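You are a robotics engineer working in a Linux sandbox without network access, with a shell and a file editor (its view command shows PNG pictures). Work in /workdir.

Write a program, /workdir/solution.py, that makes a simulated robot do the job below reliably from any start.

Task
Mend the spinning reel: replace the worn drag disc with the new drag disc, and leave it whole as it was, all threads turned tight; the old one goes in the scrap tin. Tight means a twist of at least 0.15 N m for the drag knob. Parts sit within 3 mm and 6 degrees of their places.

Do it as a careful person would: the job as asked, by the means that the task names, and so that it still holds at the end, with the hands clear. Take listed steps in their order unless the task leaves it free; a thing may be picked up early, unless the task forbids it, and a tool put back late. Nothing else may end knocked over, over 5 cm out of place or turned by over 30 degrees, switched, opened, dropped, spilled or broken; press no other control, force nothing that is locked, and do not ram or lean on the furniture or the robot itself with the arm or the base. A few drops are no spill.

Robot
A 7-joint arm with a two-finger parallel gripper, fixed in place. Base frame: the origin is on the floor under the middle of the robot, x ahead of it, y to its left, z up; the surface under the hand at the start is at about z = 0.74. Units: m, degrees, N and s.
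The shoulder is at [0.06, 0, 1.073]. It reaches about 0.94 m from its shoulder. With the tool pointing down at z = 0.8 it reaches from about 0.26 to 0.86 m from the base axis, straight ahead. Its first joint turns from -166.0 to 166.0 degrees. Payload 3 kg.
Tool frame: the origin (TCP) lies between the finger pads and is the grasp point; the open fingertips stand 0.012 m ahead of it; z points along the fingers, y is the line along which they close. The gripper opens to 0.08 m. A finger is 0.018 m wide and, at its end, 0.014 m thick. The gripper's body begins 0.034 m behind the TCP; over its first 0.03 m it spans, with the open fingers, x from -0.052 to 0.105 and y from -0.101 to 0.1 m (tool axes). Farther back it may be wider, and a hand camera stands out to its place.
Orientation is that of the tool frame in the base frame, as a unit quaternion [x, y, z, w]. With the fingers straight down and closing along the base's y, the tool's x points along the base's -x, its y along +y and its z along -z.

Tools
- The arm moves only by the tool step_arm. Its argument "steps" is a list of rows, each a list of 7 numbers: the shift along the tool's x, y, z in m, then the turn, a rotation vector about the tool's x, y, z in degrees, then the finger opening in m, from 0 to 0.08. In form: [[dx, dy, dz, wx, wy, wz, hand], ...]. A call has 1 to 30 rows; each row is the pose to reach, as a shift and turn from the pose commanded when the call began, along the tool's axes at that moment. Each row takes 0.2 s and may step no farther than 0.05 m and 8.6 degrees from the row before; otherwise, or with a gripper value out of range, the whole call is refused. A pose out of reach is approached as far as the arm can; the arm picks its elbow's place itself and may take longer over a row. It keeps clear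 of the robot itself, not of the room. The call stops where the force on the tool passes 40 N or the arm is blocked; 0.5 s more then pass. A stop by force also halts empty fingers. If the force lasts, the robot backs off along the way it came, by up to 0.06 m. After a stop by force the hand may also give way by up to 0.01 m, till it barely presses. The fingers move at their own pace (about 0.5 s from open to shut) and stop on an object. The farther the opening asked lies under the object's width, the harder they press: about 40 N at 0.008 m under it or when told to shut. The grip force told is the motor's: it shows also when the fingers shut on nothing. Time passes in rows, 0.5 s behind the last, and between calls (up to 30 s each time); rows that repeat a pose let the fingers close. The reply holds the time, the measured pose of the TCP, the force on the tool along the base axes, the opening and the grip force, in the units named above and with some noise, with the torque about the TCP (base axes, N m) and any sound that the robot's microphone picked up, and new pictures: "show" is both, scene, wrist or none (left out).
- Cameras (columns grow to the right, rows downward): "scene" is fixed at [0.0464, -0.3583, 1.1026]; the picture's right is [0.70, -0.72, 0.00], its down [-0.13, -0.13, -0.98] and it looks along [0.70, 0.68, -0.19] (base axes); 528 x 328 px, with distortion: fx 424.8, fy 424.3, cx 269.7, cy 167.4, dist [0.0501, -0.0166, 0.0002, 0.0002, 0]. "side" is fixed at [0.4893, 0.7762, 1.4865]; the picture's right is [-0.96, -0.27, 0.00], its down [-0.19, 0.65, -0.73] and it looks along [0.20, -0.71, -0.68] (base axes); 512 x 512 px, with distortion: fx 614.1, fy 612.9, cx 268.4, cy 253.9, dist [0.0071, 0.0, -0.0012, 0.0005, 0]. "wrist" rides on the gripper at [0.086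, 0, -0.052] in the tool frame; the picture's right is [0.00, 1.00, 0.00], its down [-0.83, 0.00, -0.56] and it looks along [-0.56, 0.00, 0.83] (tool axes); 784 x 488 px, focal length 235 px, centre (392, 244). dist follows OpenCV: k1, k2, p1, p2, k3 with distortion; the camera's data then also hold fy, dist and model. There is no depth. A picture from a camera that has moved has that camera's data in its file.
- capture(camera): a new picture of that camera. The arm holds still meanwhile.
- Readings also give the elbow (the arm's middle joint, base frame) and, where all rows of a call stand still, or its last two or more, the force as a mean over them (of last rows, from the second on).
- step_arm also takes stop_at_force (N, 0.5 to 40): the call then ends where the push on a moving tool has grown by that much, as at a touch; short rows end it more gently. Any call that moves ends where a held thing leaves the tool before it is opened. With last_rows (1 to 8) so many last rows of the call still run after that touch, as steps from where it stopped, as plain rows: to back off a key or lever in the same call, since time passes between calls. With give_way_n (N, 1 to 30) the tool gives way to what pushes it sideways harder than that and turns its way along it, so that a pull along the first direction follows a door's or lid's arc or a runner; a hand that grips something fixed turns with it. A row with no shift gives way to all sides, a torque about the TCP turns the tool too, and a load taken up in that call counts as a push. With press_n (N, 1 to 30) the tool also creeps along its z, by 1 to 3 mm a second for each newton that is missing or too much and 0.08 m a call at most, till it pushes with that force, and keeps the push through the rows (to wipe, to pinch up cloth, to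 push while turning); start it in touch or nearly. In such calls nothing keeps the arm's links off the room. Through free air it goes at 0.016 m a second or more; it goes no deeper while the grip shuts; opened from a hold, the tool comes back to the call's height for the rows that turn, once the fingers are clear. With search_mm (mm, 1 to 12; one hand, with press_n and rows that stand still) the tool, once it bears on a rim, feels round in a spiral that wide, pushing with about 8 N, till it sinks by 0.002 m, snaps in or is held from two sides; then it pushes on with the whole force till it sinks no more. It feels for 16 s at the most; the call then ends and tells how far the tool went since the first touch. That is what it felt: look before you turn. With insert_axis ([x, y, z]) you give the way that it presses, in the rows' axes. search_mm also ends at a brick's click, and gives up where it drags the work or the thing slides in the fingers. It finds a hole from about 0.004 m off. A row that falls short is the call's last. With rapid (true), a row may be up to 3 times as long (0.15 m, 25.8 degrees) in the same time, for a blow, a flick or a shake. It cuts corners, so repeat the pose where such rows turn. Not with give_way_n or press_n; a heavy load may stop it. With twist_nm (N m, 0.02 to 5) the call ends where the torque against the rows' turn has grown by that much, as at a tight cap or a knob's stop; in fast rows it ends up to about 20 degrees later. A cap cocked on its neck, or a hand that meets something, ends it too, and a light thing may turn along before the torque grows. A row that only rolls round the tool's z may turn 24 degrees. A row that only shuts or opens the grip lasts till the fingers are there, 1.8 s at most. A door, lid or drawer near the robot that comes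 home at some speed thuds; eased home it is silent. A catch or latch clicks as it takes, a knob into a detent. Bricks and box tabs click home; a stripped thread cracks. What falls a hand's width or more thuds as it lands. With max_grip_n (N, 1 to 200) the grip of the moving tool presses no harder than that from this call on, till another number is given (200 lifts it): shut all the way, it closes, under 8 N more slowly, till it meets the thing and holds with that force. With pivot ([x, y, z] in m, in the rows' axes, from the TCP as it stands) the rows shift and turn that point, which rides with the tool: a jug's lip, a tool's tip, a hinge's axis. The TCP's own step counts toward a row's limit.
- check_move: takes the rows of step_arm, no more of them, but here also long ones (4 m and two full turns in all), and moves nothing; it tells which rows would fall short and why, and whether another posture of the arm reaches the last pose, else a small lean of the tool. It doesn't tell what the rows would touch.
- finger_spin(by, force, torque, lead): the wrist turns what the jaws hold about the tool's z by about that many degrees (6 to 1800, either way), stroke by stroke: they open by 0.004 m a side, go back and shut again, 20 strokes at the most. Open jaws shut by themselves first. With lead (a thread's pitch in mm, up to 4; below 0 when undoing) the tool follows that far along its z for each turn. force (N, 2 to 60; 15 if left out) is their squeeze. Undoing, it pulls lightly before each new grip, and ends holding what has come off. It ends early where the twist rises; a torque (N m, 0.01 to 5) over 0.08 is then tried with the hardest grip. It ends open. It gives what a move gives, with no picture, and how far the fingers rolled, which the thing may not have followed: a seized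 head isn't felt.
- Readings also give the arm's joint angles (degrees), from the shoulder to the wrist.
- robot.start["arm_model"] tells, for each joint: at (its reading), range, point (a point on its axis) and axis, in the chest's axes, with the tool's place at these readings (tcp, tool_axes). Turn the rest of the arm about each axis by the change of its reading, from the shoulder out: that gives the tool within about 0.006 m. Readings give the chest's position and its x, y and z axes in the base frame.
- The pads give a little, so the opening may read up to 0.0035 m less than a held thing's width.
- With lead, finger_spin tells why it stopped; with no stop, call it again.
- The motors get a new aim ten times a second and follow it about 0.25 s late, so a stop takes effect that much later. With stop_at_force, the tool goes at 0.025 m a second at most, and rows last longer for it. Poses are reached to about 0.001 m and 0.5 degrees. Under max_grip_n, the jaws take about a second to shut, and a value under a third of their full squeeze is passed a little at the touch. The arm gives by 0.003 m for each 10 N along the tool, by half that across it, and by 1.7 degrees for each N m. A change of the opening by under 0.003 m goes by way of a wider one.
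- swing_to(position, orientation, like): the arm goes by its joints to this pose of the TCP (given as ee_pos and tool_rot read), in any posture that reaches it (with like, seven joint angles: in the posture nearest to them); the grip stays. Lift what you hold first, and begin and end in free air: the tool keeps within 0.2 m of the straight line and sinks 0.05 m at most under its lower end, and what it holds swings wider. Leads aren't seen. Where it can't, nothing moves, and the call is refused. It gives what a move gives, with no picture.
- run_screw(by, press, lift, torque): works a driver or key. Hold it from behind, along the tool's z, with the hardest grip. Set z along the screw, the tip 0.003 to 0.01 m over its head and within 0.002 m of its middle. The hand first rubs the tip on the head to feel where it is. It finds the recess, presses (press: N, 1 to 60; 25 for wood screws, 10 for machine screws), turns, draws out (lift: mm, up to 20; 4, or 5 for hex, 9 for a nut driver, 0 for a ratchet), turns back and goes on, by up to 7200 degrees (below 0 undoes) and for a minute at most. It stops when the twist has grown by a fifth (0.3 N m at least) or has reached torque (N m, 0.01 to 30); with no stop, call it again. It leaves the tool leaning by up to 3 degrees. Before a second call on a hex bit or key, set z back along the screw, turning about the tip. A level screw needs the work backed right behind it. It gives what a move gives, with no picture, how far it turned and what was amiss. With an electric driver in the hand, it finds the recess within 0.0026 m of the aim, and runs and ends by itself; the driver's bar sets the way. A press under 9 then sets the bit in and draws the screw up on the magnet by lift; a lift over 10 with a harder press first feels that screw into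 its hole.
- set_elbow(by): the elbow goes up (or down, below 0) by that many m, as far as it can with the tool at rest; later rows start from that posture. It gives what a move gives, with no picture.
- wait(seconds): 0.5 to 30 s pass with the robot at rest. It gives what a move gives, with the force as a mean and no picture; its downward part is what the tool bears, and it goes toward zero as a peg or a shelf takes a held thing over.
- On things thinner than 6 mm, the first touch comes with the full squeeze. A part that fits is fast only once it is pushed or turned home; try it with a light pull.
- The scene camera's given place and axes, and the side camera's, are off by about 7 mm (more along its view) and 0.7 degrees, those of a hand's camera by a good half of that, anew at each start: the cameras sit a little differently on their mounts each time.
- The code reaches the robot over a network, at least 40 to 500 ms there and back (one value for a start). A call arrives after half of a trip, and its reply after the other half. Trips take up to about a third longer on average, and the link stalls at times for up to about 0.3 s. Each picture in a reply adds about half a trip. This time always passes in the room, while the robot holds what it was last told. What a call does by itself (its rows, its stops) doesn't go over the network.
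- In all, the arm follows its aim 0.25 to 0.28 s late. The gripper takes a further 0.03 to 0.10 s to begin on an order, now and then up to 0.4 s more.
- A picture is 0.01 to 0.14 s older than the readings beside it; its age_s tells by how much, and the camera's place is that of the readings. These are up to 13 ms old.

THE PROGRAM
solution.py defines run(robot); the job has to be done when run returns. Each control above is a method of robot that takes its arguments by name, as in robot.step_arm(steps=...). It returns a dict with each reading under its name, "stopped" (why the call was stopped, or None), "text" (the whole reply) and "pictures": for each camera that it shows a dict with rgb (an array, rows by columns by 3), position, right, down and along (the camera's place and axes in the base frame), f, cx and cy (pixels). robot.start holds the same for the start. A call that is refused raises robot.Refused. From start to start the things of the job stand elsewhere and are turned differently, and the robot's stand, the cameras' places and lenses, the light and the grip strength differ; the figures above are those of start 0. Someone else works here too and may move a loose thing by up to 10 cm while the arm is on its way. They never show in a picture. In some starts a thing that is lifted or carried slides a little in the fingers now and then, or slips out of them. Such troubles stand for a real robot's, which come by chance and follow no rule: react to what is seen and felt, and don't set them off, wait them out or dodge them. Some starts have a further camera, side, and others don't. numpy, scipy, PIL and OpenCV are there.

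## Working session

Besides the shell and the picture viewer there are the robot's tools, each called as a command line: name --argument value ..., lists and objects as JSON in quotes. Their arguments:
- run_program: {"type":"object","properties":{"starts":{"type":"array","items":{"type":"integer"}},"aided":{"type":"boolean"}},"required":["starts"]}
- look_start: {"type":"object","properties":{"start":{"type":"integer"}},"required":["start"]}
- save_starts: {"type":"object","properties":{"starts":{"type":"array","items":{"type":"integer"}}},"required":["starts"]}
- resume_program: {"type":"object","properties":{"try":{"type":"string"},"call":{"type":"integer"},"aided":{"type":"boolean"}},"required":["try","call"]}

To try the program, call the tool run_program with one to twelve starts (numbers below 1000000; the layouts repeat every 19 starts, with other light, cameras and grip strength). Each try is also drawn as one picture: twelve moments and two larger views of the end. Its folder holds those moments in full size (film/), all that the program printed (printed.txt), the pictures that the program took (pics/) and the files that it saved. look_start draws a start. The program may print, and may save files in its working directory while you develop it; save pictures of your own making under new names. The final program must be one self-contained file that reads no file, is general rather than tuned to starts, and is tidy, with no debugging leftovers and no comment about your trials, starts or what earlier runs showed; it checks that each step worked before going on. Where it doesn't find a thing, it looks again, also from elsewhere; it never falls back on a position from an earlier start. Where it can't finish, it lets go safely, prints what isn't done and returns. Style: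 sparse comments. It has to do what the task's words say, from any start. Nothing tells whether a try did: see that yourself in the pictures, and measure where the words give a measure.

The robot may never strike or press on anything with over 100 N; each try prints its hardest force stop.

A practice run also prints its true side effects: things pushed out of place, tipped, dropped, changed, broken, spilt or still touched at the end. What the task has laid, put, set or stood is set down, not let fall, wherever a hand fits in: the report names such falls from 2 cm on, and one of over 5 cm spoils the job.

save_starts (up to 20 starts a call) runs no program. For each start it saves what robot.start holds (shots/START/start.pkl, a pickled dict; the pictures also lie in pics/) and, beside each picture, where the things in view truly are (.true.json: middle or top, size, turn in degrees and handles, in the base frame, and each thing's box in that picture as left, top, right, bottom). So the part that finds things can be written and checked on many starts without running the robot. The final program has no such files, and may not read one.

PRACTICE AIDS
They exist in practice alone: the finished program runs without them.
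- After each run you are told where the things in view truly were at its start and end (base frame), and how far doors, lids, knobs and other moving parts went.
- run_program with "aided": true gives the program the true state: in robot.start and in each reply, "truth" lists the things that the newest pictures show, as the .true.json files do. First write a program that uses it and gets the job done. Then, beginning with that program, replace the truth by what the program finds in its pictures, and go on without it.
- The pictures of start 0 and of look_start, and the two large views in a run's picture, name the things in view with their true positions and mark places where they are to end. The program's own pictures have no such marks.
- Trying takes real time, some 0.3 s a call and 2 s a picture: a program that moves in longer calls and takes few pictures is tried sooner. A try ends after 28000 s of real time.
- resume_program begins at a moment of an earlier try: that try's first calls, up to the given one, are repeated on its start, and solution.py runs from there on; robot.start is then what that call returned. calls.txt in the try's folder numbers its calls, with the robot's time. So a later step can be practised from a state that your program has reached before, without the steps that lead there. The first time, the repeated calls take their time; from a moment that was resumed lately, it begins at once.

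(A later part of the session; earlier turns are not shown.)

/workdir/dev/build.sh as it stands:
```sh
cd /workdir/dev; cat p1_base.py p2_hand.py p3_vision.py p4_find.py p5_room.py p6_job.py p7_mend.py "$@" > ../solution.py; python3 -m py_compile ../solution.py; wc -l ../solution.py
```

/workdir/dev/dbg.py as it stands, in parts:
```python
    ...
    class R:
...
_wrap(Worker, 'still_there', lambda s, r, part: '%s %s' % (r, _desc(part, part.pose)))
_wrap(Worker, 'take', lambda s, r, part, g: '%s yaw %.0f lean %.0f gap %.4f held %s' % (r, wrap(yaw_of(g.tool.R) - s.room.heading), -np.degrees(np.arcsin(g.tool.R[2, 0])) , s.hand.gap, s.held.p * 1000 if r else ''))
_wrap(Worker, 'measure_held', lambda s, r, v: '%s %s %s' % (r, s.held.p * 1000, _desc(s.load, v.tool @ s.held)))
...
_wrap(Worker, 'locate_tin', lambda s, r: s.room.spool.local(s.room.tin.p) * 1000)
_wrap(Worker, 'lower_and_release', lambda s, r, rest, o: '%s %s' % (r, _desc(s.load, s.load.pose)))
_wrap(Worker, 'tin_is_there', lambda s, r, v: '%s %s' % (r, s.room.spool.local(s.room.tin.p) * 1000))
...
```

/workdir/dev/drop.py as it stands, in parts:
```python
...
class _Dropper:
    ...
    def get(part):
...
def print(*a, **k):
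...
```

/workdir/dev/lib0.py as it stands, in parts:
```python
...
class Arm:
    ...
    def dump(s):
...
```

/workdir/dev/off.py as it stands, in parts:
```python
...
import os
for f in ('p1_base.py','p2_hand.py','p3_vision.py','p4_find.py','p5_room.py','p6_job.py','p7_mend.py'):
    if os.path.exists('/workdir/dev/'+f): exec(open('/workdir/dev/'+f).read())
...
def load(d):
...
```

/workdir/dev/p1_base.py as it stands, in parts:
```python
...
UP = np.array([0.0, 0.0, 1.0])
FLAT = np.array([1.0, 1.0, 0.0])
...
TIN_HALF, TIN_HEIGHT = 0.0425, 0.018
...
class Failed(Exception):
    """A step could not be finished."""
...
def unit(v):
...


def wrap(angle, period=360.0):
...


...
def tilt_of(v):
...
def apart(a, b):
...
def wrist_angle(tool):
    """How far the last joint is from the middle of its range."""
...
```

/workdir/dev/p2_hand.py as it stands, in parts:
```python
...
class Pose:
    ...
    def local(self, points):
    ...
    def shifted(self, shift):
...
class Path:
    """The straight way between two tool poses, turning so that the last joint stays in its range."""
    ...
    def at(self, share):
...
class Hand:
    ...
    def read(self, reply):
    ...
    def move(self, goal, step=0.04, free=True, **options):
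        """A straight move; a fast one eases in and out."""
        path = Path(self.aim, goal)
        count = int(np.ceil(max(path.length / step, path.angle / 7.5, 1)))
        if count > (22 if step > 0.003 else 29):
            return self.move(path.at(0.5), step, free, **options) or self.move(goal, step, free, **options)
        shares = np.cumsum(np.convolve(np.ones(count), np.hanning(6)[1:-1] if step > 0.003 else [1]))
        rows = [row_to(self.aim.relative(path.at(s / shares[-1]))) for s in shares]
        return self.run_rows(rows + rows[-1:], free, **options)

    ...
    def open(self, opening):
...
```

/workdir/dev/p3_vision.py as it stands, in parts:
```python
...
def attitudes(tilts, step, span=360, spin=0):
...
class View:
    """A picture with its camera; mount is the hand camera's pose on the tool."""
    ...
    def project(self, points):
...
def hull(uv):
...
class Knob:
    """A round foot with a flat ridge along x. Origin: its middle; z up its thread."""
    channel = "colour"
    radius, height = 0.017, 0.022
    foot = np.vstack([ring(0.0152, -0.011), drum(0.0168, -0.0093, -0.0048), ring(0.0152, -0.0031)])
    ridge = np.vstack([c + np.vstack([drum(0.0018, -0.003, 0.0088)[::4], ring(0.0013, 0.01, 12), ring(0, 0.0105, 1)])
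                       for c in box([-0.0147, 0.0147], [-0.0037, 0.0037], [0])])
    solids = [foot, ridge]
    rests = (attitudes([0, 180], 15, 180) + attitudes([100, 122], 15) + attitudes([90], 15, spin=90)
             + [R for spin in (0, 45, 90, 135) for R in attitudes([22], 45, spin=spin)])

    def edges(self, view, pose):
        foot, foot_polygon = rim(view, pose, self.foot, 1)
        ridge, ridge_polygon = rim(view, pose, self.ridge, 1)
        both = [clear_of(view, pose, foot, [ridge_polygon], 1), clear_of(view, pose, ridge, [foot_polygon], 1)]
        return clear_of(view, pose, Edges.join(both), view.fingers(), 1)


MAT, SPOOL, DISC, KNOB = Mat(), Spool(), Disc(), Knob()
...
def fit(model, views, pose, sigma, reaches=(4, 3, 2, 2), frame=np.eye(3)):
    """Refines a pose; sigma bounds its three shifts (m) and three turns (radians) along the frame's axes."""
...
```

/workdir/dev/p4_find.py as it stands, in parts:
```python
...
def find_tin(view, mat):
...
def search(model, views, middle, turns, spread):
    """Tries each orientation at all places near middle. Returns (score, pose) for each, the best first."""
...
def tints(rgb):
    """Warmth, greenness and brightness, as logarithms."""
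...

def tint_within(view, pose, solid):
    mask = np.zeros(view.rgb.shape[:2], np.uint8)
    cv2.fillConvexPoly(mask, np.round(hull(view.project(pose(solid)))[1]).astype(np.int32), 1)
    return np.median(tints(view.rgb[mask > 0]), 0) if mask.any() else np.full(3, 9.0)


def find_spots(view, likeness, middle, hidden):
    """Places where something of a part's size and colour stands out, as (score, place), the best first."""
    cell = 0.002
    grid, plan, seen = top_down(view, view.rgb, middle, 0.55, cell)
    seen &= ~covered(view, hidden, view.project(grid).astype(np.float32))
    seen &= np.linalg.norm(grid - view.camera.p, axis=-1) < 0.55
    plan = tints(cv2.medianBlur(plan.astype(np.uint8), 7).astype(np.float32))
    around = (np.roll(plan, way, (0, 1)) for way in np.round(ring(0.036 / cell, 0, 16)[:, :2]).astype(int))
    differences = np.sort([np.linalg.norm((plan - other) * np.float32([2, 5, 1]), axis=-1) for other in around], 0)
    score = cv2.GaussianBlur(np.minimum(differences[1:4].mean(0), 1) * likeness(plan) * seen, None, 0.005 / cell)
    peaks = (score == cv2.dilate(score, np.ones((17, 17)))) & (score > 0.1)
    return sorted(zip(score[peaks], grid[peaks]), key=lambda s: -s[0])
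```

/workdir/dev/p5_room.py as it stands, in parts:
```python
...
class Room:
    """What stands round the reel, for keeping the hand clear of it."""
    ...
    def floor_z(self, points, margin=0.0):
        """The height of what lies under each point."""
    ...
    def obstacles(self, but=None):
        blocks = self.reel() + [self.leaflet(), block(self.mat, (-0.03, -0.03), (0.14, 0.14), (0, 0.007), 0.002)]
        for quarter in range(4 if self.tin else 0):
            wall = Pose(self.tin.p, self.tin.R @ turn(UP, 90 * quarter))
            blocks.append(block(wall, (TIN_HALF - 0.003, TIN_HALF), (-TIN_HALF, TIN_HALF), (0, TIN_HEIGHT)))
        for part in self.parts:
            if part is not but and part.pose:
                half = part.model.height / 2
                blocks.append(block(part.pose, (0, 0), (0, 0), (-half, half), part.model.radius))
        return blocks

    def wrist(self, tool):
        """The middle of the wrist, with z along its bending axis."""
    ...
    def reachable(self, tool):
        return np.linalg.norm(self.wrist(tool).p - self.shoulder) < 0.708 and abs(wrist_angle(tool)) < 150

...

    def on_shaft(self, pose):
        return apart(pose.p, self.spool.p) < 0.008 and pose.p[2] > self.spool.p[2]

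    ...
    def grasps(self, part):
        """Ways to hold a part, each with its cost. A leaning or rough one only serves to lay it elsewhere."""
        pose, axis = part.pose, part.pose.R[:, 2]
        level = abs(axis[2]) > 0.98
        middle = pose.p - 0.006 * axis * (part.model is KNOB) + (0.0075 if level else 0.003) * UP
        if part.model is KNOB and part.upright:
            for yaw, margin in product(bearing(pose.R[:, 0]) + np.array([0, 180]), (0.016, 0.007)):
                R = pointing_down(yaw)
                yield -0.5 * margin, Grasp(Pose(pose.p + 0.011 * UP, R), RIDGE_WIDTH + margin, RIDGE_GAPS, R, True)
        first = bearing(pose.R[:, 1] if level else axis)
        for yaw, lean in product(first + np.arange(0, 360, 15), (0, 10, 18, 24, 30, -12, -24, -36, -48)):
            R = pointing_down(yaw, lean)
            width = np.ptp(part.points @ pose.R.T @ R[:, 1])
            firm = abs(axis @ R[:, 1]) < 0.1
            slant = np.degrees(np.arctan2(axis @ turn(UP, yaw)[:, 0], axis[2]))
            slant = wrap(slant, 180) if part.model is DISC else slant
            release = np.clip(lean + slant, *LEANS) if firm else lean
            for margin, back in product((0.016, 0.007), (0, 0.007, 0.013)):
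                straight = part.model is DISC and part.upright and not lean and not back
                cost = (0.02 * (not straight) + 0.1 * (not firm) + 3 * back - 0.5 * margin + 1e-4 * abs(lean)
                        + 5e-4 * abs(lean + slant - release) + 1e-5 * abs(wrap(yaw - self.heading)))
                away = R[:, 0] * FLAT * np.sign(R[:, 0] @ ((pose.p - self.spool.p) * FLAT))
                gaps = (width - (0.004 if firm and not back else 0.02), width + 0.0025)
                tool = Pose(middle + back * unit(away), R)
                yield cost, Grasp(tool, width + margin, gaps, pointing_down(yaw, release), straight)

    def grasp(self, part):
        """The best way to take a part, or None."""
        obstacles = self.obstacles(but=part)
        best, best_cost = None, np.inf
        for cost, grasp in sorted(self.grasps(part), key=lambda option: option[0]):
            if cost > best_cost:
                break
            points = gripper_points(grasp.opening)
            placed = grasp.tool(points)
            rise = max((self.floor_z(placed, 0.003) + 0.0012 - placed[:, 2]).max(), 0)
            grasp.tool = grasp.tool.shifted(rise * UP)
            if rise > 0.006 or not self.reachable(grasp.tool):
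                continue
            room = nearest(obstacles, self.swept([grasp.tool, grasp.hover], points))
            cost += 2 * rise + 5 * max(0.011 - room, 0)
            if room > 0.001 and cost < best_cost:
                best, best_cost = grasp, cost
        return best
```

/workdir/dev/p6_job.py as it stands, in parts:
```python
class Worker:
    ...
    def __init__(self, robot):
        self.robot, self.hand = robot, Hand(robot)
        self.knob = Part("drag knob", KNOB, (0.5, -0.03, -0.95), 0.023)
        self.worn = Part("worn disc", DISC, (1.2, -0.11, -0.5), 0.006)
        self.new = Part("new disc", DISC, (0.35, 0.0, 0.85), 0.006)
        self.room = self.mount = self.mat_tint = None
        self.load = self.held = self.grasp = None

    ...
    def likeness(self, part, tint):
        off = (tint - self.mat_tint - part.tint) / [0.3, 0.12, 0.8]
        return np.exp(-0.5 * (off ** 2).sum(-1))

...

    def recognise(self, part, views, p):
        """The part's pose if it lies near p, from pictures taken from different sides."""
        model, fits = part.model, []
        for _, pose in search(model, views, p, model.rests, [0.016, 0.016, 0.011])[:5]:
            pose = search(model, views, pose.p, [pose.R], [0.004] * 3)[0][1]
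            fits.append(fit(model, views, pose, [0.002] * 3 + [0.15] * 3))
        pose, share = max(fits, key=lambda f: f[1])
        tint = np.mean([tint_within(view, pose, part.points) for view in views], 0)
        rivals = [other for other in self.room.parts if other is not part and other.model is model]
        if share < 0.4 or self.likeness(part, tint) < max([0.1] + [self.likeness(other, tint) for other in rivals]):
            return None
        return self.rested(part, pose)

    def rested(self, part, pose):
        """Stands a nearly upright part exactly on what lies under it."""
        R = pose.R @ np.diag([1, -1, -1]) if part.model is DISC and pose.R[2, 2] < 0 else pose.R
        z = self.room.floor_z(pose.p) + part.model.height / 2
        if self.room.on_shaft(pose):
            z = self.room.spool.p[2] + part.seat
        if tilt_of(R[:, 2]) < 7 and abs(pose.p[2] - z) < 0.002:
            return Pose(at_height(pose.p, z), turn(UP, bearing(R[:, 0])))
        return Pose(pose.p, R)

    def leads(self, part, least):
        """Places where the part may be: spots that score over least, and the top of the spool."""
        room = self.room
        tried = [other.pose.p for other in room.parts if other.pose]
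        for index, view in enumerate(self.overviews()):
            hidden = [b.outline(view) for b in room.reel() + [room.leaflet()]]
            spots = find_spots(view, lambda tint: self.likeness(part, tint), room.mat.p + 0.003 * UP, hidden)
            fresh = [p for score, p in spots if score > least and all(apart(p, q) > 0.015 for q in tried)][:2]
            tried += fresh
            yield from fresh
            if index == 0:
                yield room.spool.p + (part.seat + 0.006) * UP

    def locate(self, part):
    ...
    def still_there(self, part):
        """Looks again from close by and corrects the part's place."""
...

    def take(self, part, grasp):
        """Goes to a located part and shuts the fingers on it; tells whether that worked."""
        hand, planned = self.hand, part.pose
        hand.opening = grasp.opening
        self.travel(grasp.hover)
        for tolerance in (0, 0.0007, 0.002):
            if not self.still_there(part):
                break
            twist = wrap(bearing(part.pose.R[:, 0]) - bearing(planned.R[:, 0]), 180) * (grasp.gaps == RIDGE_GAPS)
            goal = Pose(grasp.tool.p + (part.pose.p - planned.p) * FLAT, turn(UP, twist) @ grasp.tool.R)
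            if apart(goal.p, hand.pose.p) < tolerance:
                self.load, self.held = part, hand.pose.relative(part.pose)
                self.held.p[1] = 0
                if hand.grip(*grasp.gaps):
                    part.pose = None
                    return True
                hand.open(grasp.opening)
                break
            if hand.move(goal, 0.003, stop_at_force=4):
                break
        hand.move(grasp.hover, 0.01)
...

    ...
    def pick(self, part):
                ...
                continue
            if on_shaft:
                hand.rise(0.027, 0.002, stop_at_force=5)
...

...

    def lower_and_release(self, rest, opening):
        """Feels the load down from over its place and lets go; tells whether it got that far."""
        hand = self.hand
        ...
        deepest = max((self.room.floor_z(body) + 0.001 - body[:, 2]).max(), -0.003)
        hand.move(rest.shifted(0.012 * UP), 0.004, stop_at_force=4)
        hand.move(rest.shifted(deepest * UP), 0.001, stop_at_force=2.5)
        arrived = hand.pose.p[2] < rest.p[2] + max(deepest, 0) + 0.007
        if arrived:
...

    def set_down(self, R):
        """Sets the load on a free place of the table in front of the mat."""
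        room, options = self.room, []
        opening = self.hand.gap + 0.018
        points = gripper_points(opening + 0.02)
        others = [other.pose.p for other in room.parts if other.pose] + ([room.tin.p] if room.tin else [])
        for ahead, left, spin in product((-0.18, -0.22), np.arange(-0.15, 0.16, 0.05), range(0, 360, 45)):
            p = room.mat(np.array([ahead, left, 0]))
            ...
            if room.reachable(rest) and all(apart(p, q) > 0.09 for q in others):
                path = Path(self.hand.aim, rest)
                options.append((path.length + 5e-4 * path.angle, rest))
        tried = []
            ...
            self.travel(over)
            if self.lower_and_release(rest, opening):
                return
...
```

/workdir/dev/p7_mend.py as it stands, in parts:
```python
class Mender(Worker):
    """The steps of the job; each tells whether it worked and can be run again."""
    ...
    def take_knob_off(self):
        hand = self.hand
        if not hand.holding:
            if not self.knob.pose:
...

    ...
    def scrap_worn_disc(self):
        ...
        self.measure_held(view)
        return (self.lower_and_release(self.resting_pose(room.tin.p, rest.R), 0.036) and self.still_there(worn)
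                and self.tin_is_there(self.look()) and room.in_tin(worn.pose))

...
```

View /tmp/a.png

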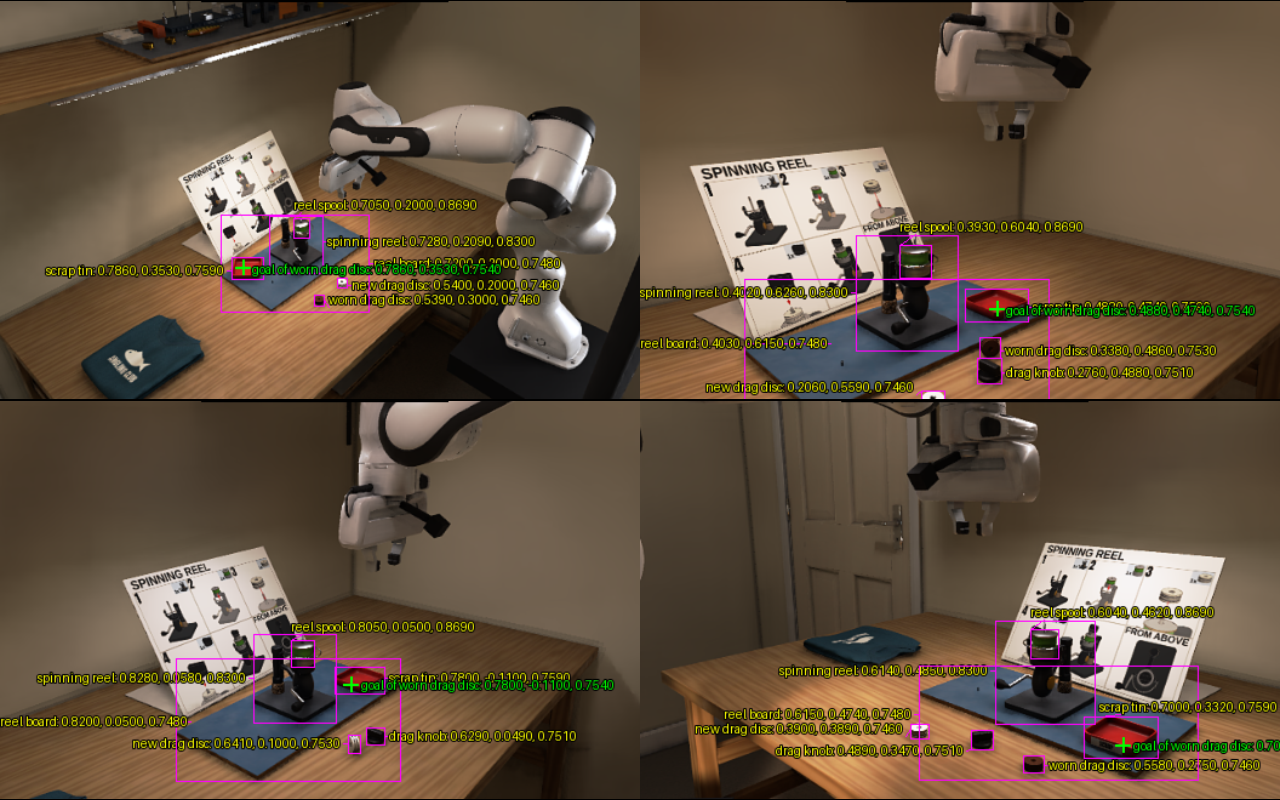

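```bash
cd /workdir/dev; mkdir -p /tmp/cases; cat > mkcases.py <<'E'
import pickle,glob,re,sys,os,numpy as np
for d in sorted(glob.glob('/workdir/runs/%s/log.pkl'%sys.argv[1])):
    run=d.split('/')[3]; D=pickle.load(open(d,'rb')); L=D['log']; n=0
    for line in open(d.replace('log.pkl','steps.txt')):
        if ' recognise ' not in line: continue
        i=int(line.rsplit('#',1)[1]); name=re.search(r'(drag|worn|new) ',line.split('recognise')[1]).group(1)
        p=np.array(re.search(r'\[([^\]]*)\]',line).group(1).split(),float)/1000
        easy='NO at' not in line and ' tilt 0 |' in line and 'true tilt 0' in line and -0.17<p[0]<-0.16
        if easy and n%4: n+=1; continue
        n+=1
        pickle.dump(dict(run=run,line=line,i=i,name=name,p=p,no='NO at' in line,log=L[i-1:i+1],room=D['room']),open(f'/tmp/cases/{run}_{i:03d}.pkl','wb'))
E
python3 mkcases.py '02[346]*'; ls /tmp/cases | wc -l
cat >> off.py <<'E'
def case(fn):
    D=pickle.load(open(fn,'rb')); L=D['log']; mount=Pose(**L[-1]['mount'])
    views=[View(e['pic'],mount,Pose(e['p'],e['R']),e['gap']) for e in L]
    class Rb: start=dict(ee_pos=[0,0,0],tool_rot=[0,1,0,0],finger_gap=0.08,force=[0,0,0],wrist_torque=[0,0,0])
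    w=Mender(Rb); w.mount=mount; r=D['room']
    w.room=Room(np.array([0.06,0,1.073]),Pose(**r['mat']),Pose(**r['spool']),[w.knob,w.worn,w.new]); w.room.tin=r['tin'] and Pose(**r['tin']); w.mat_tint=r['tint']
    part={'drag':w.knob,'worn':w.worn,'new':w.new}[D['name']]
    t={x['name']:x for x in L[-1]['truth'] or []}.get({'drag':'drag knob','worn':'worn drag disc','new':'new drag disc'}[D['name']])
    return D,views,w,part,t
E
python3 - <<'E'
def sub(fn,a,b):
    s=open(fn).read(); assert s.count(a)==1,(fn,a,s.count(a)); open(fn,'w').write(s.replace(a,b))
sub('p3_vision.py','attitudes([100, 122], 15)','attitudes([65, 100, 122], 15)')
sub('p5_room.py','''    def on_shaft(self''','''    def float_of(self, part, pose):
        """How far a part would hang over what lies under it."""
        if self.on_shaft(pose) and abs(pose.R[2, 2]) > 0.95:
            return min(pose.p[2] - self.spool.p[2] - part.seat, 0)
        points = pose(part.points)
        return float((points[:, 2] - self.floor_z(points, -0.003)).min())

    def on_shaft(self''')
E
cat > v4.py <<'E'
from off import *
rng=np.random.default_rng(0); out=[]
def bright(view,pose,solid):
    mask = np.zeros(view.rgb.shape[:2], np.uint8)
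    cv2.fillConvexPoly(mask, np.round(hull(view.project(pose(solid)))[1]).astype(np.int32), 1)
    t=tints(view.rgb[mask>0]); return np.median(t[t[:,2]>=np.median(t[:,2])],0) if len(t) else np.zeros(3)
for fn in sorted(glob.glob('/tmp/cases/*.pkl'))[int(sys.argv[1])::2]:
    D,views,w,part,t=case(fn); room=w.room; p=room.spool(D['p']); model=part.model
    if not D['no']:
        p=p+np.r_[rng.uniform(-.012,.012,2),0]
        if p[2]<0.8: p[2]=room.mat.p[2]+0.003
    t0=time.process_time()
    found=[f for f in search(model, views, p, model.rests, [0.024, 0.024, 0.013]) if room.float_of(part,f[1])>-0.005][:5]
    fits=[]
    for _,pose in found:
        pose = search(model, views, pose.p, [pose.R], [0.004] * 3)[0][1]
        pose,share=fit(model, views, pose, [0.002] * 3 + [0.15] * 3)
        fits.append(dict(share=share,fl=room.float_of(part,pose),p=room.spool.local(pose.p),tilt=tilt_of(pose.R[:,2]),err=t and np.linalg.norm(pose.p-t['centre']),
            med=np.mean([tint_within(v,pose,part.points) for v in views],0)-w.mat_tint,br=np.mean([bright(v,pose,part.points) for v in views],0)-w.mat_tint))
    out.append(dict(fn=fn,name=D['name'],no=D['no'],fits=fits,t=t,lead=t and apart(p,t['centre']),dt=time.process_time()-t0,line=D['line']))
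pickle.dump(out,open('/tmp/v4_%s.pkl'%sys.argv[1],'wb'))
E
export OMP_NUM_THREADS=1 OPENBLAS_NUM_THREADS=1; (python3 v4.py 0 & python3 v4.py 1; wait)
```

```text
410
Still running in the background as job /tmp/bash_jobs.1000/fef4d471ffda (pid 5206).
```

```bash
cd /workdir/dev; cat > v5.py <<'E'
import pickle,numpy as np
np.set_printoptions(precision=2,suppress=True,linewidth=200)
O=pickle.load(open('/tmp/v4_0.pkl','rb'))+pickle.load(open('/tmp/v4_1.pkl','rb'))
print('dt',np.percentile([o['dt'] for o in O],[50,90,100]))
G={};F=[]
for o in O:
    if not o['t'] or not o['fits']: continue
    fs=[f for f in o['fits'] if f['fl']>-0.003] 
    if not fs: print('none',o['fn'][11:-4],o['lead']);continue
    b=max(fs,key=lambda f:f['share'])
    if b['err']<0.004: G.setdefault(o['name'],[]).append((b,o))
    else: F.append((b,o))
for k,a in G.items():
    print(k,len(a),'share',np.percentile([b['share'] for b,o in a],[0,2,10,50]),'float',np.percentile([b['fl']*1000 for b,o in a],[0,2,50,98,100]))
    for key in ('med','br'): print('  ',key,*np.percentile([b[key] for b,o in a],[0,5,50,95,100],axis=0).T)
print('false')
for b,o in sorted(F,key=lambda x:-x[0]['share']):
    if b['share']>0.4 or o['lead']<0.025: print(o['fn'][11:-4],o['name'],'sh %.2f fl %.0f err %.0f lead %.0f tilt %.0f/%d'%(b['share'],b['fl']*1000,b['err']*1000,o['lead']*1000,b['tilt'],o['t']['tilt']),np.round(b['p']*1000),b['br'])
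E
python3 v5.py
```

```text
dt [3.49 5.13 8.47]
none 026_start1_155 0.32248472306908454
new 101 share [0.7  0.77 0.79 0.85] float [-2.85 -1.52  0.08  0.93  2.99]
   med [0.19 0.3  0.38 0.8  0.81] [-0.04 -0.01  0.    0.02  0.02] [-0.29 -0.22  1.    1.14  1.19]
   br [0.19 0.3  0.37 0.56 0.58] [-0.04 -0.02  0.    0.02  0.02] [0.6  0.68 1.02 1.16 1.2 ]
worn 81 share [0.48 0.5  0.63 0.76] float [-1.   -0.76 -0.01  0.35  6.8 ]
   med [0.94 1.11 1.19 1.29 1.33] [-0.14 -0.13 -0.11 -0.1  -0.09] [-1.9  -0.85 -0.56 -0.13 -0.1 ]
   br [1.07 1.1  1.17 1.27 1.33] [-0.13 -0.12 -0.1  -0.1  -0.08] [-0.93 -0.74 -0.5  -0.08 -0.05]
drag 78 share [0.6  0.7  0.78 0.94] float [-1.28 -1.15 -0.12  0.99  1.29]
   med [0.38 0.39 0.54 0.7  0.75] [-0.04 -0.04 -0.03 -0.01 -0.01] [-1.71 -1.61 -1.2  -0.82 -0.59]
   br [0.37 0.39 0.44 0.68 0.78] [-0.04 -0.03 -0.03 -0.01  0.  ] [-1.53 -1.36 -0.58 -0.33 -0.31]
false
023_start8_044 new sh 0.61 fl 0 err 228 lead 181 tilt 15/0 [-1.  0.  6.] [ 0.41 -0.03 -0.77]
023_start8_011 new sh 0.58 fl 0 err 229 lead 181 tilt 15/0 [-0.  0.  7.] [ 0.42 -0.04 -0.84]
026_start1_107 drag sh 0.52 fl -1 err 831 lead 368 tilt 97/73 [ -77.  454. -135.] [ 0.15  0.09 -0.69]
023_start8_016 new sh 0.50 fl 2 err 189 lead 192 tilt 39/0 [ 123.  178. -131.] [1.06 0.04 0.4 ]
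026_start2_124 drag sh 0.50 fl -2 err 5 lead 6 tilt 126/122 [-191.   -6. -142.] [ 0.85  0.01 -1.39]
026_start1_129 drag sh 0.49 fl 11 err 940 lead 290 tilt 53/73 [15.  9. 25.] [0.51 0.01 0.41]
026_start11_158 drag sh 0.48 fl 30 err 169 lead 70 tilt 175/0 [-12.  22.  28.] [ 0.69 -0.    0.71]
026_start1_114 drag sh 0.48 fl 14 err 940 lead 292 tilt 43/73 [23. -7. 21.] [0.5  0.02 0.32]
026_start11_107 new sh 0.47 fl 151 err 231 lead 176 tilt 51/90 [-10.  28.  33.] [0.66 0.   0.81]
026_start11_096 new sh 0.47 fl 151 err 230 lead 173 tilt 51/90 [-11.  29.  34.] [0.66 0.01 0.82]
026_start11_099 new sh 0.46 fl 154 err 233 lead 147 tilt 51/90 [-9. 36. 37.] [0.69 0.01 0.83]
026_start11_078 new sh 0.46 fl 141 err 240 lead 159 tilt 46/90 [14. 52. 23.] [0.9  0.02 0.48]
026_start1_111 drag sh 0.46 fl 139 err 945 lead 279 tilt 68/73 [39. 35. 26.] [0.75 0.01 0.8 ]
026_start1_117 drag sh 0.45 fl 127 err 934 lead 302 tilt 29/73 [ 32. -11.  12.] [0.51 0.02 0.24]
026_start11_125 worn sh 0.44 fl 16 err 156 lead 21 tilt 51/0 [-6. 22. 28.] [0.7  0.01 0.81]
026_start1_092 drag sh 0.44 fl 11 err 941 lead 268 tilt 53/73 [14.  9. 26.] [0.51 0.01 0.45]
026_start1_102 drag sh 0.44 fl 4 err 845 lead 392 tilt 96/73 [-402. -263. -130.] [ 0.99  0.06 -0.89]
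026_start11_053 new sh 0.43 fl 152 err 233 lead 168 tilt 51/90 [-7. 33. 35.] [0.7  0.02 0.83]
026_start1_148 drag sh 0.43 fl -3 err 830 lead 360 tilt 96/73 [ -76.  455. -137.] [-0.2   0.13 -0.58]
026_start11_083 new sh 0.43 fl 15 err 230 lead 171 tilt 51/90 [-5. 21. 27.] [0.69 0.02 0.87]
026_start1_135 drag sh 0.42 fl 10 err 941 lead 268 tilt 52/73 [14. 10. 27.] [0.51 0.01 0.45]
026_start11_102 new sh 0.42 fl 135 err 237 lead 159 tilt 53/90 [16. 50. 18.] [1.05 0.02 0.48]
026_start11_075 new sh 0.42 fl 158 err 234 lead 147 tilt 51/90 [-12.  36.  41.] [0.69 0.   0.8 ]
026_start11_071 new sh 0.42 fl 37 err 231 lead 166 tilt 51/90 [-12.  27.  35.] [0.67 0.01 0.83]
026_start1_126 drag sh 0.41 fl 111 err 925 lead 311 tilt 62/73 [ 45. -11.  -2.] [0.52 0.02 0.27]
026_start1_143 drag sh 0.41 fl 6 err 851 lead 391 tilt 95/73 [-403. -273. -128.] [ 0.97  0.07 -0.87]
026_start11_110 new sh 0.41 fl 17 err 226 lead 171 tilt 49/90 [-2. 17. 17.] [0.4  0.01 0.79]
026_start1_166 drag sh 0.41 fl 4 err 844 lead 392 tilt 95/73 [-402. -260. -130.] [ 0.99  0.06 -1.  ]
026_start11_050 new sh 0.41 fl 155 err 231 lead 162 tilt 51/90 [-14.  28.  37.] [0.66 0.   0.83]
026_start1_132 drag sh 0.40 fl 8 err 934 lead 280 tilt 26/73 [28. -6. 13.] [0.5  0.02 0.25]
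026_start1_097 drag sh 0.40 fl -3 err 781 lead 231 tilt 92/73 [-398. -101. -136.] [ 0.94  0.05 -1.05]
026_start1_152 drag sh 0.40 fl 9 err 938 lead 268 tilt 23/73 [ 21. -10.  19.] [0.51 0.02 0.38]
```

```bash
cd /workdir/dev; cat > ed.py <<'E'
def sub(fn,a,b):
    s=open(fn).read(); assert s.count(a)==1,(fn,a,s.count(a)); open(fn,'w').write(s.replace(a,b))
def between(fn,a,b,new):
    s=open(fn).read(); assert s.count(a)==1,(fn,a,s.count(a)); i=s.index(a); j=s.index(b,i) if b else len(s); open(fn,'w').write(s[:i]+new+s[j:])
E
python3 - <<'E'
from ed import *
between('p4_find.py','def tint_within','def find_spots','''def tint_within(view, pose, solid, shade=0.0):
    """The median tint inside a solid's outline, leaving out the darkest share."""
    mask = np.zeros(view.rgb.shape[:2], np.uint8)
    cv2.fillConvexPoly(mask, np.round(hull(view.project(pose(solid)))[1]).astype(np.int32), 1)
    if not mask.any():
        return np.full(3, 9.0)
    values = tints(view.rgb[mask > 0])
    return np.median(values[values[:, 2] >= np.quantile(values[:, 2], shade)], 0)


''')
sub('p6_job.py','(0.5, -0.03, -0.95)','(0.5, -0.03, -0.85)'); sub('p6_job.py','(0.35, 0.0, 0.85)','(0.37, 0.0, 0.9)')
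sub('p6_job.py','[0.3, 0.12, 0.8]','[0.3, 0.1, 0.75]')
between('p6_job.py','    def recognise','    def rested','''    def recognise(self, part, views, p):
        """The part's pose if it lies near p, from pictures taken from different sides."""
        room, model, best, found = self.room, part.model, 0.42, None
        guesses = [pose for _, pose in search(model, views, p, model.rests, [0.024, 0.024, 0.013])]
        for pose in [pose for pose in guesses if room.float_of(part, pose) > -0.007][:7]:
            pose = search(model, views, pose.p, [pose.R], [0.004] * 3)[0][1]
            pose, share = fit(model, views, pose, [0.002] * 3 + [0.15] * 3)
            tint = np.mean([tint_within(view, pose, part.points, 0.5) for view in views], 0)
            score = share + 0.08 * np.log(self.likeness(part, tint) + 1e-6) - 0.15 * (abs(room.float_of(part, pose)) > 0.004)
            if score > best:
                best, found = score, self.rested(part, pose)
        return found

''')
sub('p6_job.py','''            tried += fresh
''','''            tried += fresh
            if index == 0:
                room.tin = find_tin(view, room.mat) or room.tin
''')
sub('p6_job.py','''    def take(self, part, grasp):
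        """Goes to a located part and shuts the fingers on it; tells whether that worked."""''','''    def take(self, part, grasp, trusting):
        """Goes to a located part and shuts the fingers on it; tells whether that worked.

        A trusting hand goes on where it cannot see the part from close by.
        """''')
sub('p6_job.py','''            if not self.still_there(part):
                break
            twist''','''            if not self.still_there(part) and not trusting:
                break
            twist''')
sub('p6_job.py','if hand.move(goal, 0.003, stop_at_force=4):','if hand.move(goal, 0.002, stop_at_force=4):')
between('p6_job.py','        hand = self.hand\n        for _ in range(10):','            if on_shaft:','''        hand, missed = self.hand, []
        for _ in range(14):
            if hand.holding:
                if self.grasp.straight:
                    return
                self.set_down(self.grasp.release)
            self.locate(part)
            missed = [tool for tool in missed if apart(tool.p, part.pose.p) < 0.02]
            grasp = self.grasp = self.room.grasp(part, missed)
            if not grasp:
                raise Failed(f"the {part.name} lies where the fingers cannot take it")
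            on_shaft = self.room.on_shaft(part.pose)
            if not self.take(part, grasp, trusting=bool(missed)):
                missed.append(grasp.tool)
                continue
''')
sub('p6_job.py','''    def lower_and_release(self, rest, opening):
        """Feels the load down from over its place and lets go; tells whether it got that far."""''','''    def lower_and_release(self, rest, opening, slack):
        """Feels the load down from over its place and lets go; tells whether it got within slack of it."""''')
sub('p6_job.py','max(deepest, 0) + 0.007','max(deepest, 0) + slack')
sub('p6_job.py','hand.move(rest.shifted(0.012 * UP), 0.004','hand.move(rest.shifted((slack + 0.003) * UP), 0.004')
sub('p6_job.py','if self.lower_and_release(rest, opening):','if self.lower_and_release(rest, opening, 0.012):')
sub('p7_mend.py','rest.R), 0.036) and self.still_there(worn)\n                and','rest.R), 0.036, 0.008)\n                and self.still_there(worn) and')
sub('p6_job.py','''        """Sets the load on a free place of the table in front of the mat."""''','''        """Sets the load on a free place of the table in front of the mat.

        A tilted load is laid crosswise, so that the hand can lean either way when it takes it again.
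        """''')
sub('p6_job.py','np.arange(-0.15, 0.16, 0.05)','np.arange(-0.2, 0.21, 0.05)')
sub('p6_job.py','''                path = Path(self.hand.aim, rest)
                options.append((path.length + 5e-4 * path.angle, rest))''','''                path, axis = Path(self.hand.aim, rest), (rest @ self.held).R[:, 2] * FLAT
                awkward = (abs(unit(axis) @ unit(p * FLAT)) + (ahead > -0.2)) * (np.linalg.norm(axis) > 0.5)
                options.append((path.length + 5e-4 * path.angle + 0.3 * awkward, rest))''')
sub('p5_room.py','''        return np.linalg.norm(self.wrist(tool).p - self.shoulder) < 0.708 and abs(wrist_angle(tool)) < 150''','''        return (np.linalg.norm(self.wrist(tool).p - self.shoulder) < 0.708 and abs(wrist_angle(tool)) < 150
                and tool.R[:, 2] @ unit(tool.p * FLAT) < 0.55)''')
sub('p5_room.py','(TIN_HALF - 0.003, TIN_HALF), (-TIN_HALF, TIN_HALF)','(TIN_HALF - 0.004, TIN_HALF + 0.001), (-TIN_HALF, TIN_HALF)')
sub('p5_room.py','''            for margin, back in product((0.016, 0.007), (0, 0.007, 0.013)):''','''            left = abs(lean + slant - release)
            for margin, back in product((0.016, 0.007), (0, 0.007, 0.013)):''')
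sub('p5_room.py','''+ 5e-4 * abs(lean + slant - release) + 1e-5''','''+ 5e-4 * left + 0.03 * (left > 51) + 1e-5''')
sub('p5_room.py','''    def grasp(self, part):
        """The best way to take a part, or None."""''','''    def grasp(self, part, missed):
        """The best way to take a part, or None; it shuns ways like those that missed."""''')
sub('p5_room.py','''            cost += 2 * rise + 5 * max(0.011 - room, 0)''','''            cost += 2 * rise + 5 * max(0.011 - room, 0) + 0.018 * sum(Path(tool, grasp.tool).angle < 35 for tool in missed)''')
sub('p2_hand.py','''            return self.move(path.at(0.5), step, free, **options) or self.move(goal, step, free, **options)
''','''            stopped = self.move(path.at(0.5), step, free, **options)
            if not stopped and np.linalg.norm(self.pose.p - path.at(0.5).p) > 0.01:
                return "out of reach"
            return stopped or self.move(goal, step, free, **options)
''')
sub('dbg.py',"lambda s, r, part, g: '%s yaw","lambda s, r, part, g: '%s yaw")
sub('dbg.py',"lambda s, r, rest, o:","lambda s, r, rest, o, sl:")
E
cat > v6.py <<'E'
from off import *
rng=np.random.default_rng(1)
for fn in sorted(glob.glob('/tmp/cases/*.pkl'))[int(sys.argv[1])::2]:
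    D,views,w,part,t=case(fn); room=w.room; p=room.spool(D['p'])
    if not t or (not D['no'] and t['tilt']==0 and rng.random()<0.7): continue
    if not D['no']:
        p=p+np.r_[rng.uniform(-.012,.012,2),0]
        if p[2]<0.8: p[2]=room.mat.p[2]+0.003
    if D['no'] and apart(p,t['centre'])>0.03 and rng.random()<0.6: continue
    r=w.recognise(part,views,p); lead=np.abs(p-t['centre']).max()
    if r is None:
        if lead<0.024: print('MISS',fn[11:-4],D['name'],t['tilt'],D['p']*1000,flush=True)
    else:
        e=np.linalg.norm(r.p-t['centre']); dt=abs(wrap(tilt_of(r.R[:,2])-t['tilt'],360)); 
        if part.model is DISC: dt=min(dt,abs(180-tilt_of(r.R[:,2])-t['tilt']))
        if e>0.003 or dt>10: print('WRONG',fn[11:-4],D['name'],'%.0f mm tilt %.0f/%d'%(e*1000,tilt_of(r.R[:,2]),t['tilt']),D['p']*1000,flush=True)
print('done')
E
export OMP_NUM_THREADS=1 OPENBLAS_NUM_THREADS=1; time (python3 v6.py 0 & python3 v6.py 1; wait)
```

```text
WRONG 026_start7_173 new 3 mm tilt 30/29 [ -58.9   20.5 -125.3]
done
done
real	6m45.336s
user	13m11.283s
sys	0m9.942s
```

```bash
cd /workdir/dev; sed -i 's/^SEED, BUDGET = .*/SEED, BUDGET = 2, 1500/' drop.py; sed -i "s/lambda s, r, part, g: '%s yaw/lambda s, r, part, g: '%s yaw/" dbg.py; bash build.sh dbg.py drop.py; rm -f ../runs/02[01]*/log.pkl
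```

```text
1572 ../solution.py
```

run_program --starts '[3,8,10,12,13,14,30,35]' --aided true

```text
start 3: the program ran to its end; ended at 1662 s after 778 calls; force stops 0; side effects: none; picture: runs/027_start3/film.png
truly, at the start (base frame, m): reel spool middle [0.705, 0.15, 0.869], turned -90.0 degrees; new drag disc middle [0.723, 0.336, 0.756], turned 151.0 degrees; drag knob middle [0.705, 0.15, 0.913], turned -90.0 degrees; worn drag disc middle [0.705, 0.15, 0.896], turned -90.0 degrees; scrap tin top [0.68, -0.01, 0.754], turned -90.0 degrees; scrap tin middle [0.68, -0.01, 0.759], turned -90.0 degrees
truly, at the end (base frame, m): 
real 1536 s cpu 285

start 8: the program ran to its end; ended at 1721 s after 742 calls; force stops 0; side effects: drag disc worn was dropped, not set down; picture: runs/027_start8/film.png
truly, at the start (base frame, m): reel spool middle [0.534, 0.534, 0.869], turned -45.0 degrees; new drag disc middle [0.368, 0.606, 0.756], turned 140.0 degrees; drag knob middle [0.534, 0.534, 0.913], turned -45.0 degrees; worn drag disc middle [0.534, 0.534, 0.896], turned -45.0 degrees; scrap tin top [0.629, 0.403, 0.754], turned -45.0 degrees; scrap tin middle [0.629, 0.403, 0.759], turned -45.0 degrees
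truly, at the end (base frame, m): reel spool middle [0.534, 0.534, 0.869], turned -46.0 degrees; new drag disc middle [0.516, 0.74, 0.752], turned 69.0 degrees; drag knob middle [0.453, 0.383, 0.751], turned 47.0 degrees; worn drag disc middle [0.531, 0.249, 0.75], turned -47.0 degrees; scrap tin top [0.555, 0.262, 0.744], turned -47.0 degrees; spinning reel middle [0.544, 0.556, 0.83], turned -45.0 degrees; reel board middle [0.544, 0.545, 0.748], turned -45.0 degrees; scrap tin middle [0.555, 0.262, 0.749], turned -47.0 degrees
real 1612 s cpu 294

start 10: the program ran to its end; ended at 1883 s after 820 calls; force stops 0; side effects: none; picture: runs/027_start10/film.png
truly, at the start (base frame, m): reel spool middle [0.534, 0.463, 0.869], turned -45.0 degrees; new drag disc middle [0.481, 0.618, 0.756], turned 127.0 degrees; drag knob middle [0.534, 0.463, 0.913], turned -45.0 degrees; worn drag disc middle [0.534, 0.463, 0.896], turned -45.0 degrees; scrap tin top [0.629, 0.332, 0.754], turned -45.0 degrees
truly, at the end (base frame, m): 
real 1703 s cpu 347

start 12: the program ran to its end; ended at 1557 s after 733 calls; force stops 0; side effects: none; picture: runs/027_start12/film.png
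truly, at the start (base frame, m): reel spool middle [0.705, 0.2, 0.869], turned -90.0 degrees; new drag disc middle [0.757, 0.409, 0.756], turned 155.0 degrees; drag knob middle [0.705, 0.2, 0.913], turned -90.0 degrees; worn drag disc middle [0.705, 0.2, 0.896], turned -90.0 degrees; scrap tin top [0.68, 0.04, 0.754], turned -90.0 degrees; scrap tin middle [0.68, 0.04, 0.759], turned -90.0 degrees
truly, at the end (base frame, m): 
real 1579 s cpu 267

start 13: the program ran to its end; ended at 1610 s after 706 calls; force stops 0; side effects: drag knob is still touched; drag disc worn was dropped, not set down; picture: runs/027_start13/film.png
truly, at the start (base frame, m): reel spool middle [0.755, 0.05, 0.869], turned -90.0 degrees; new drag disc middle [0.594, 0.056, 0.746], turned -66.0 degrees; drag knob middle [0.755, 0.05, 0.913], turned -90.0 degrees; worn drag disc middle [0.755, 0.05, 0.896], turned -90.0 degrees; scrap tin top [0.73, -0.11, 0.754], turned -90.0 degrees
truly, at the end (base frame, m): reel spool middle [0.756, 0.049, 0.869], turned -90.0 degrees; new drag disc middle [0.591, 0.05, 0.746], turned -77.0 degrees; drag knob middle [0.092, 0.087, 0.149], turned -86.0 degrees; worn drag disc middle [0.752, -0.131, 0.767], turned -61.0 degrees; scrap tin top [0.73, -0.11, 0.754], turned -90.0 degrees; spinning reel middle [0.778, 0.058, 0.83], turned -90.0 degrees; reel board middle [0.77, 0.05, 0.748], turned -90.0 degrees; scrap tin middle [0.73, -0.11, 0.759], turned -90.0 degrees
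real 1629 s cpu 317

start 14: the program ran to its end; ended at 1489 s after 733 calls; force stops 0; side effects: none; picture: runs/027_start14/film.png
truly, at the start (base frame, m): reel spool middle [0.463, 0.534, 0.869], turned -45.0 degrees; new drag disc middle [0.354, 0.526, 0.756], turned 34.0 degrees; drag knob middle [0.463, 0.534, 0.913], turned -45.0 degrees; worn drag disc middle [0.463, 0.534, 0.896], turned -45.0 degrees; scrap tin top [0.559, 0.403, 0.754], turned -45.0 degrees
truly, at the end (base frame, m): 
real 1527 s cpu 332

start 30: the program ran to its end; ended at 1670 s after 833 calls; force stops 0; side effects: drag disc worn was dropped, not set down; picture: runs/027_start30/film.png
truly, at the start (base frame, m): reel spool middle [0.805, 0.05, 0.869], turned -90.0 degrees; new drag disc middle [0.719, 0.048, 0.756], turned 27.0 degrees; drag knob middle [0.805, 0.05, 0.913], turned -90.0 degrees; worn drag disc middle [0.805, 0.05, 0.896], turned -90.0 degrees; scrap tin top [0.78, -0.11, 0.754], turned -90.0 degrees
truly, at the end (base frame, m): reel spool middle [0.805, 0.049, 0.869], turned -89.0 degrees; new drag disc middle [0.64, 0.1, 0.746], turned -57.0 degrees; drag knob middle [0.64, -0.05, 0.751], turned -91.0 degrees; worn drag disc middle [0.786, 0.024, 0.775], turned -14.0 degrees; scrap tin top [0.78, -0.11, 0.754], turned -90.0 degrees; spinning reel middle [0.827, 0.058, 0.83], turned -89.0 degrees; reel board middle [0.82, 0.05, 0.748], turned -90.0 degrees; scrap tin middle [0.78, -0.11, 0.759], turned -90.0 degrees
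real 1634 s cpu 310

start 35: the program ran to its end; ended at 1690 s after 818 calls; force stops 0; side effects: none; picture: runs/027_start35/film.png
truly, at the start (base frame, m): reel spool middle [0.755, 0.2, 0.869], turned -90.0 degrees; new drag disc middle [0.678, 0.178, 0.756], turned -90.0 degrees; drag knob middle [0.755, 0.2, 0.913], turned -90.0 degrees; worn drag disc middle [0.755, 0.2, 0.896], turned -90.0 degrees; scrap tin top [0.73, 0.04, 0.754], turned -90.0 degrees
truly, at the end (base frame, m): reel spool middle [0.761, 0.202, 0.869], turned -90.0 degrees; new drag disc middle [-0.106, 1.913, 0.013], turned -29.0 degrees; drag knob middle [0.551, 0.151, 0.751], turned 19.0 degrees; worn drag disc middle [0.548, 0.052, 0.746], turned -65.0 degrees; scrap tin top [0.732, 0.041, 0.754], turned -90.0 degrees; spinning reel middle [0.784, 0.21, 0.83], turned -90.0 degrees; reel board middle [0.772, 0.2, 0.748], turned -90.0 degrees; scrap tin middle [0.732, 0.041, 0.759], turned -90.0 degrees
real 1642 s cpu 314
```

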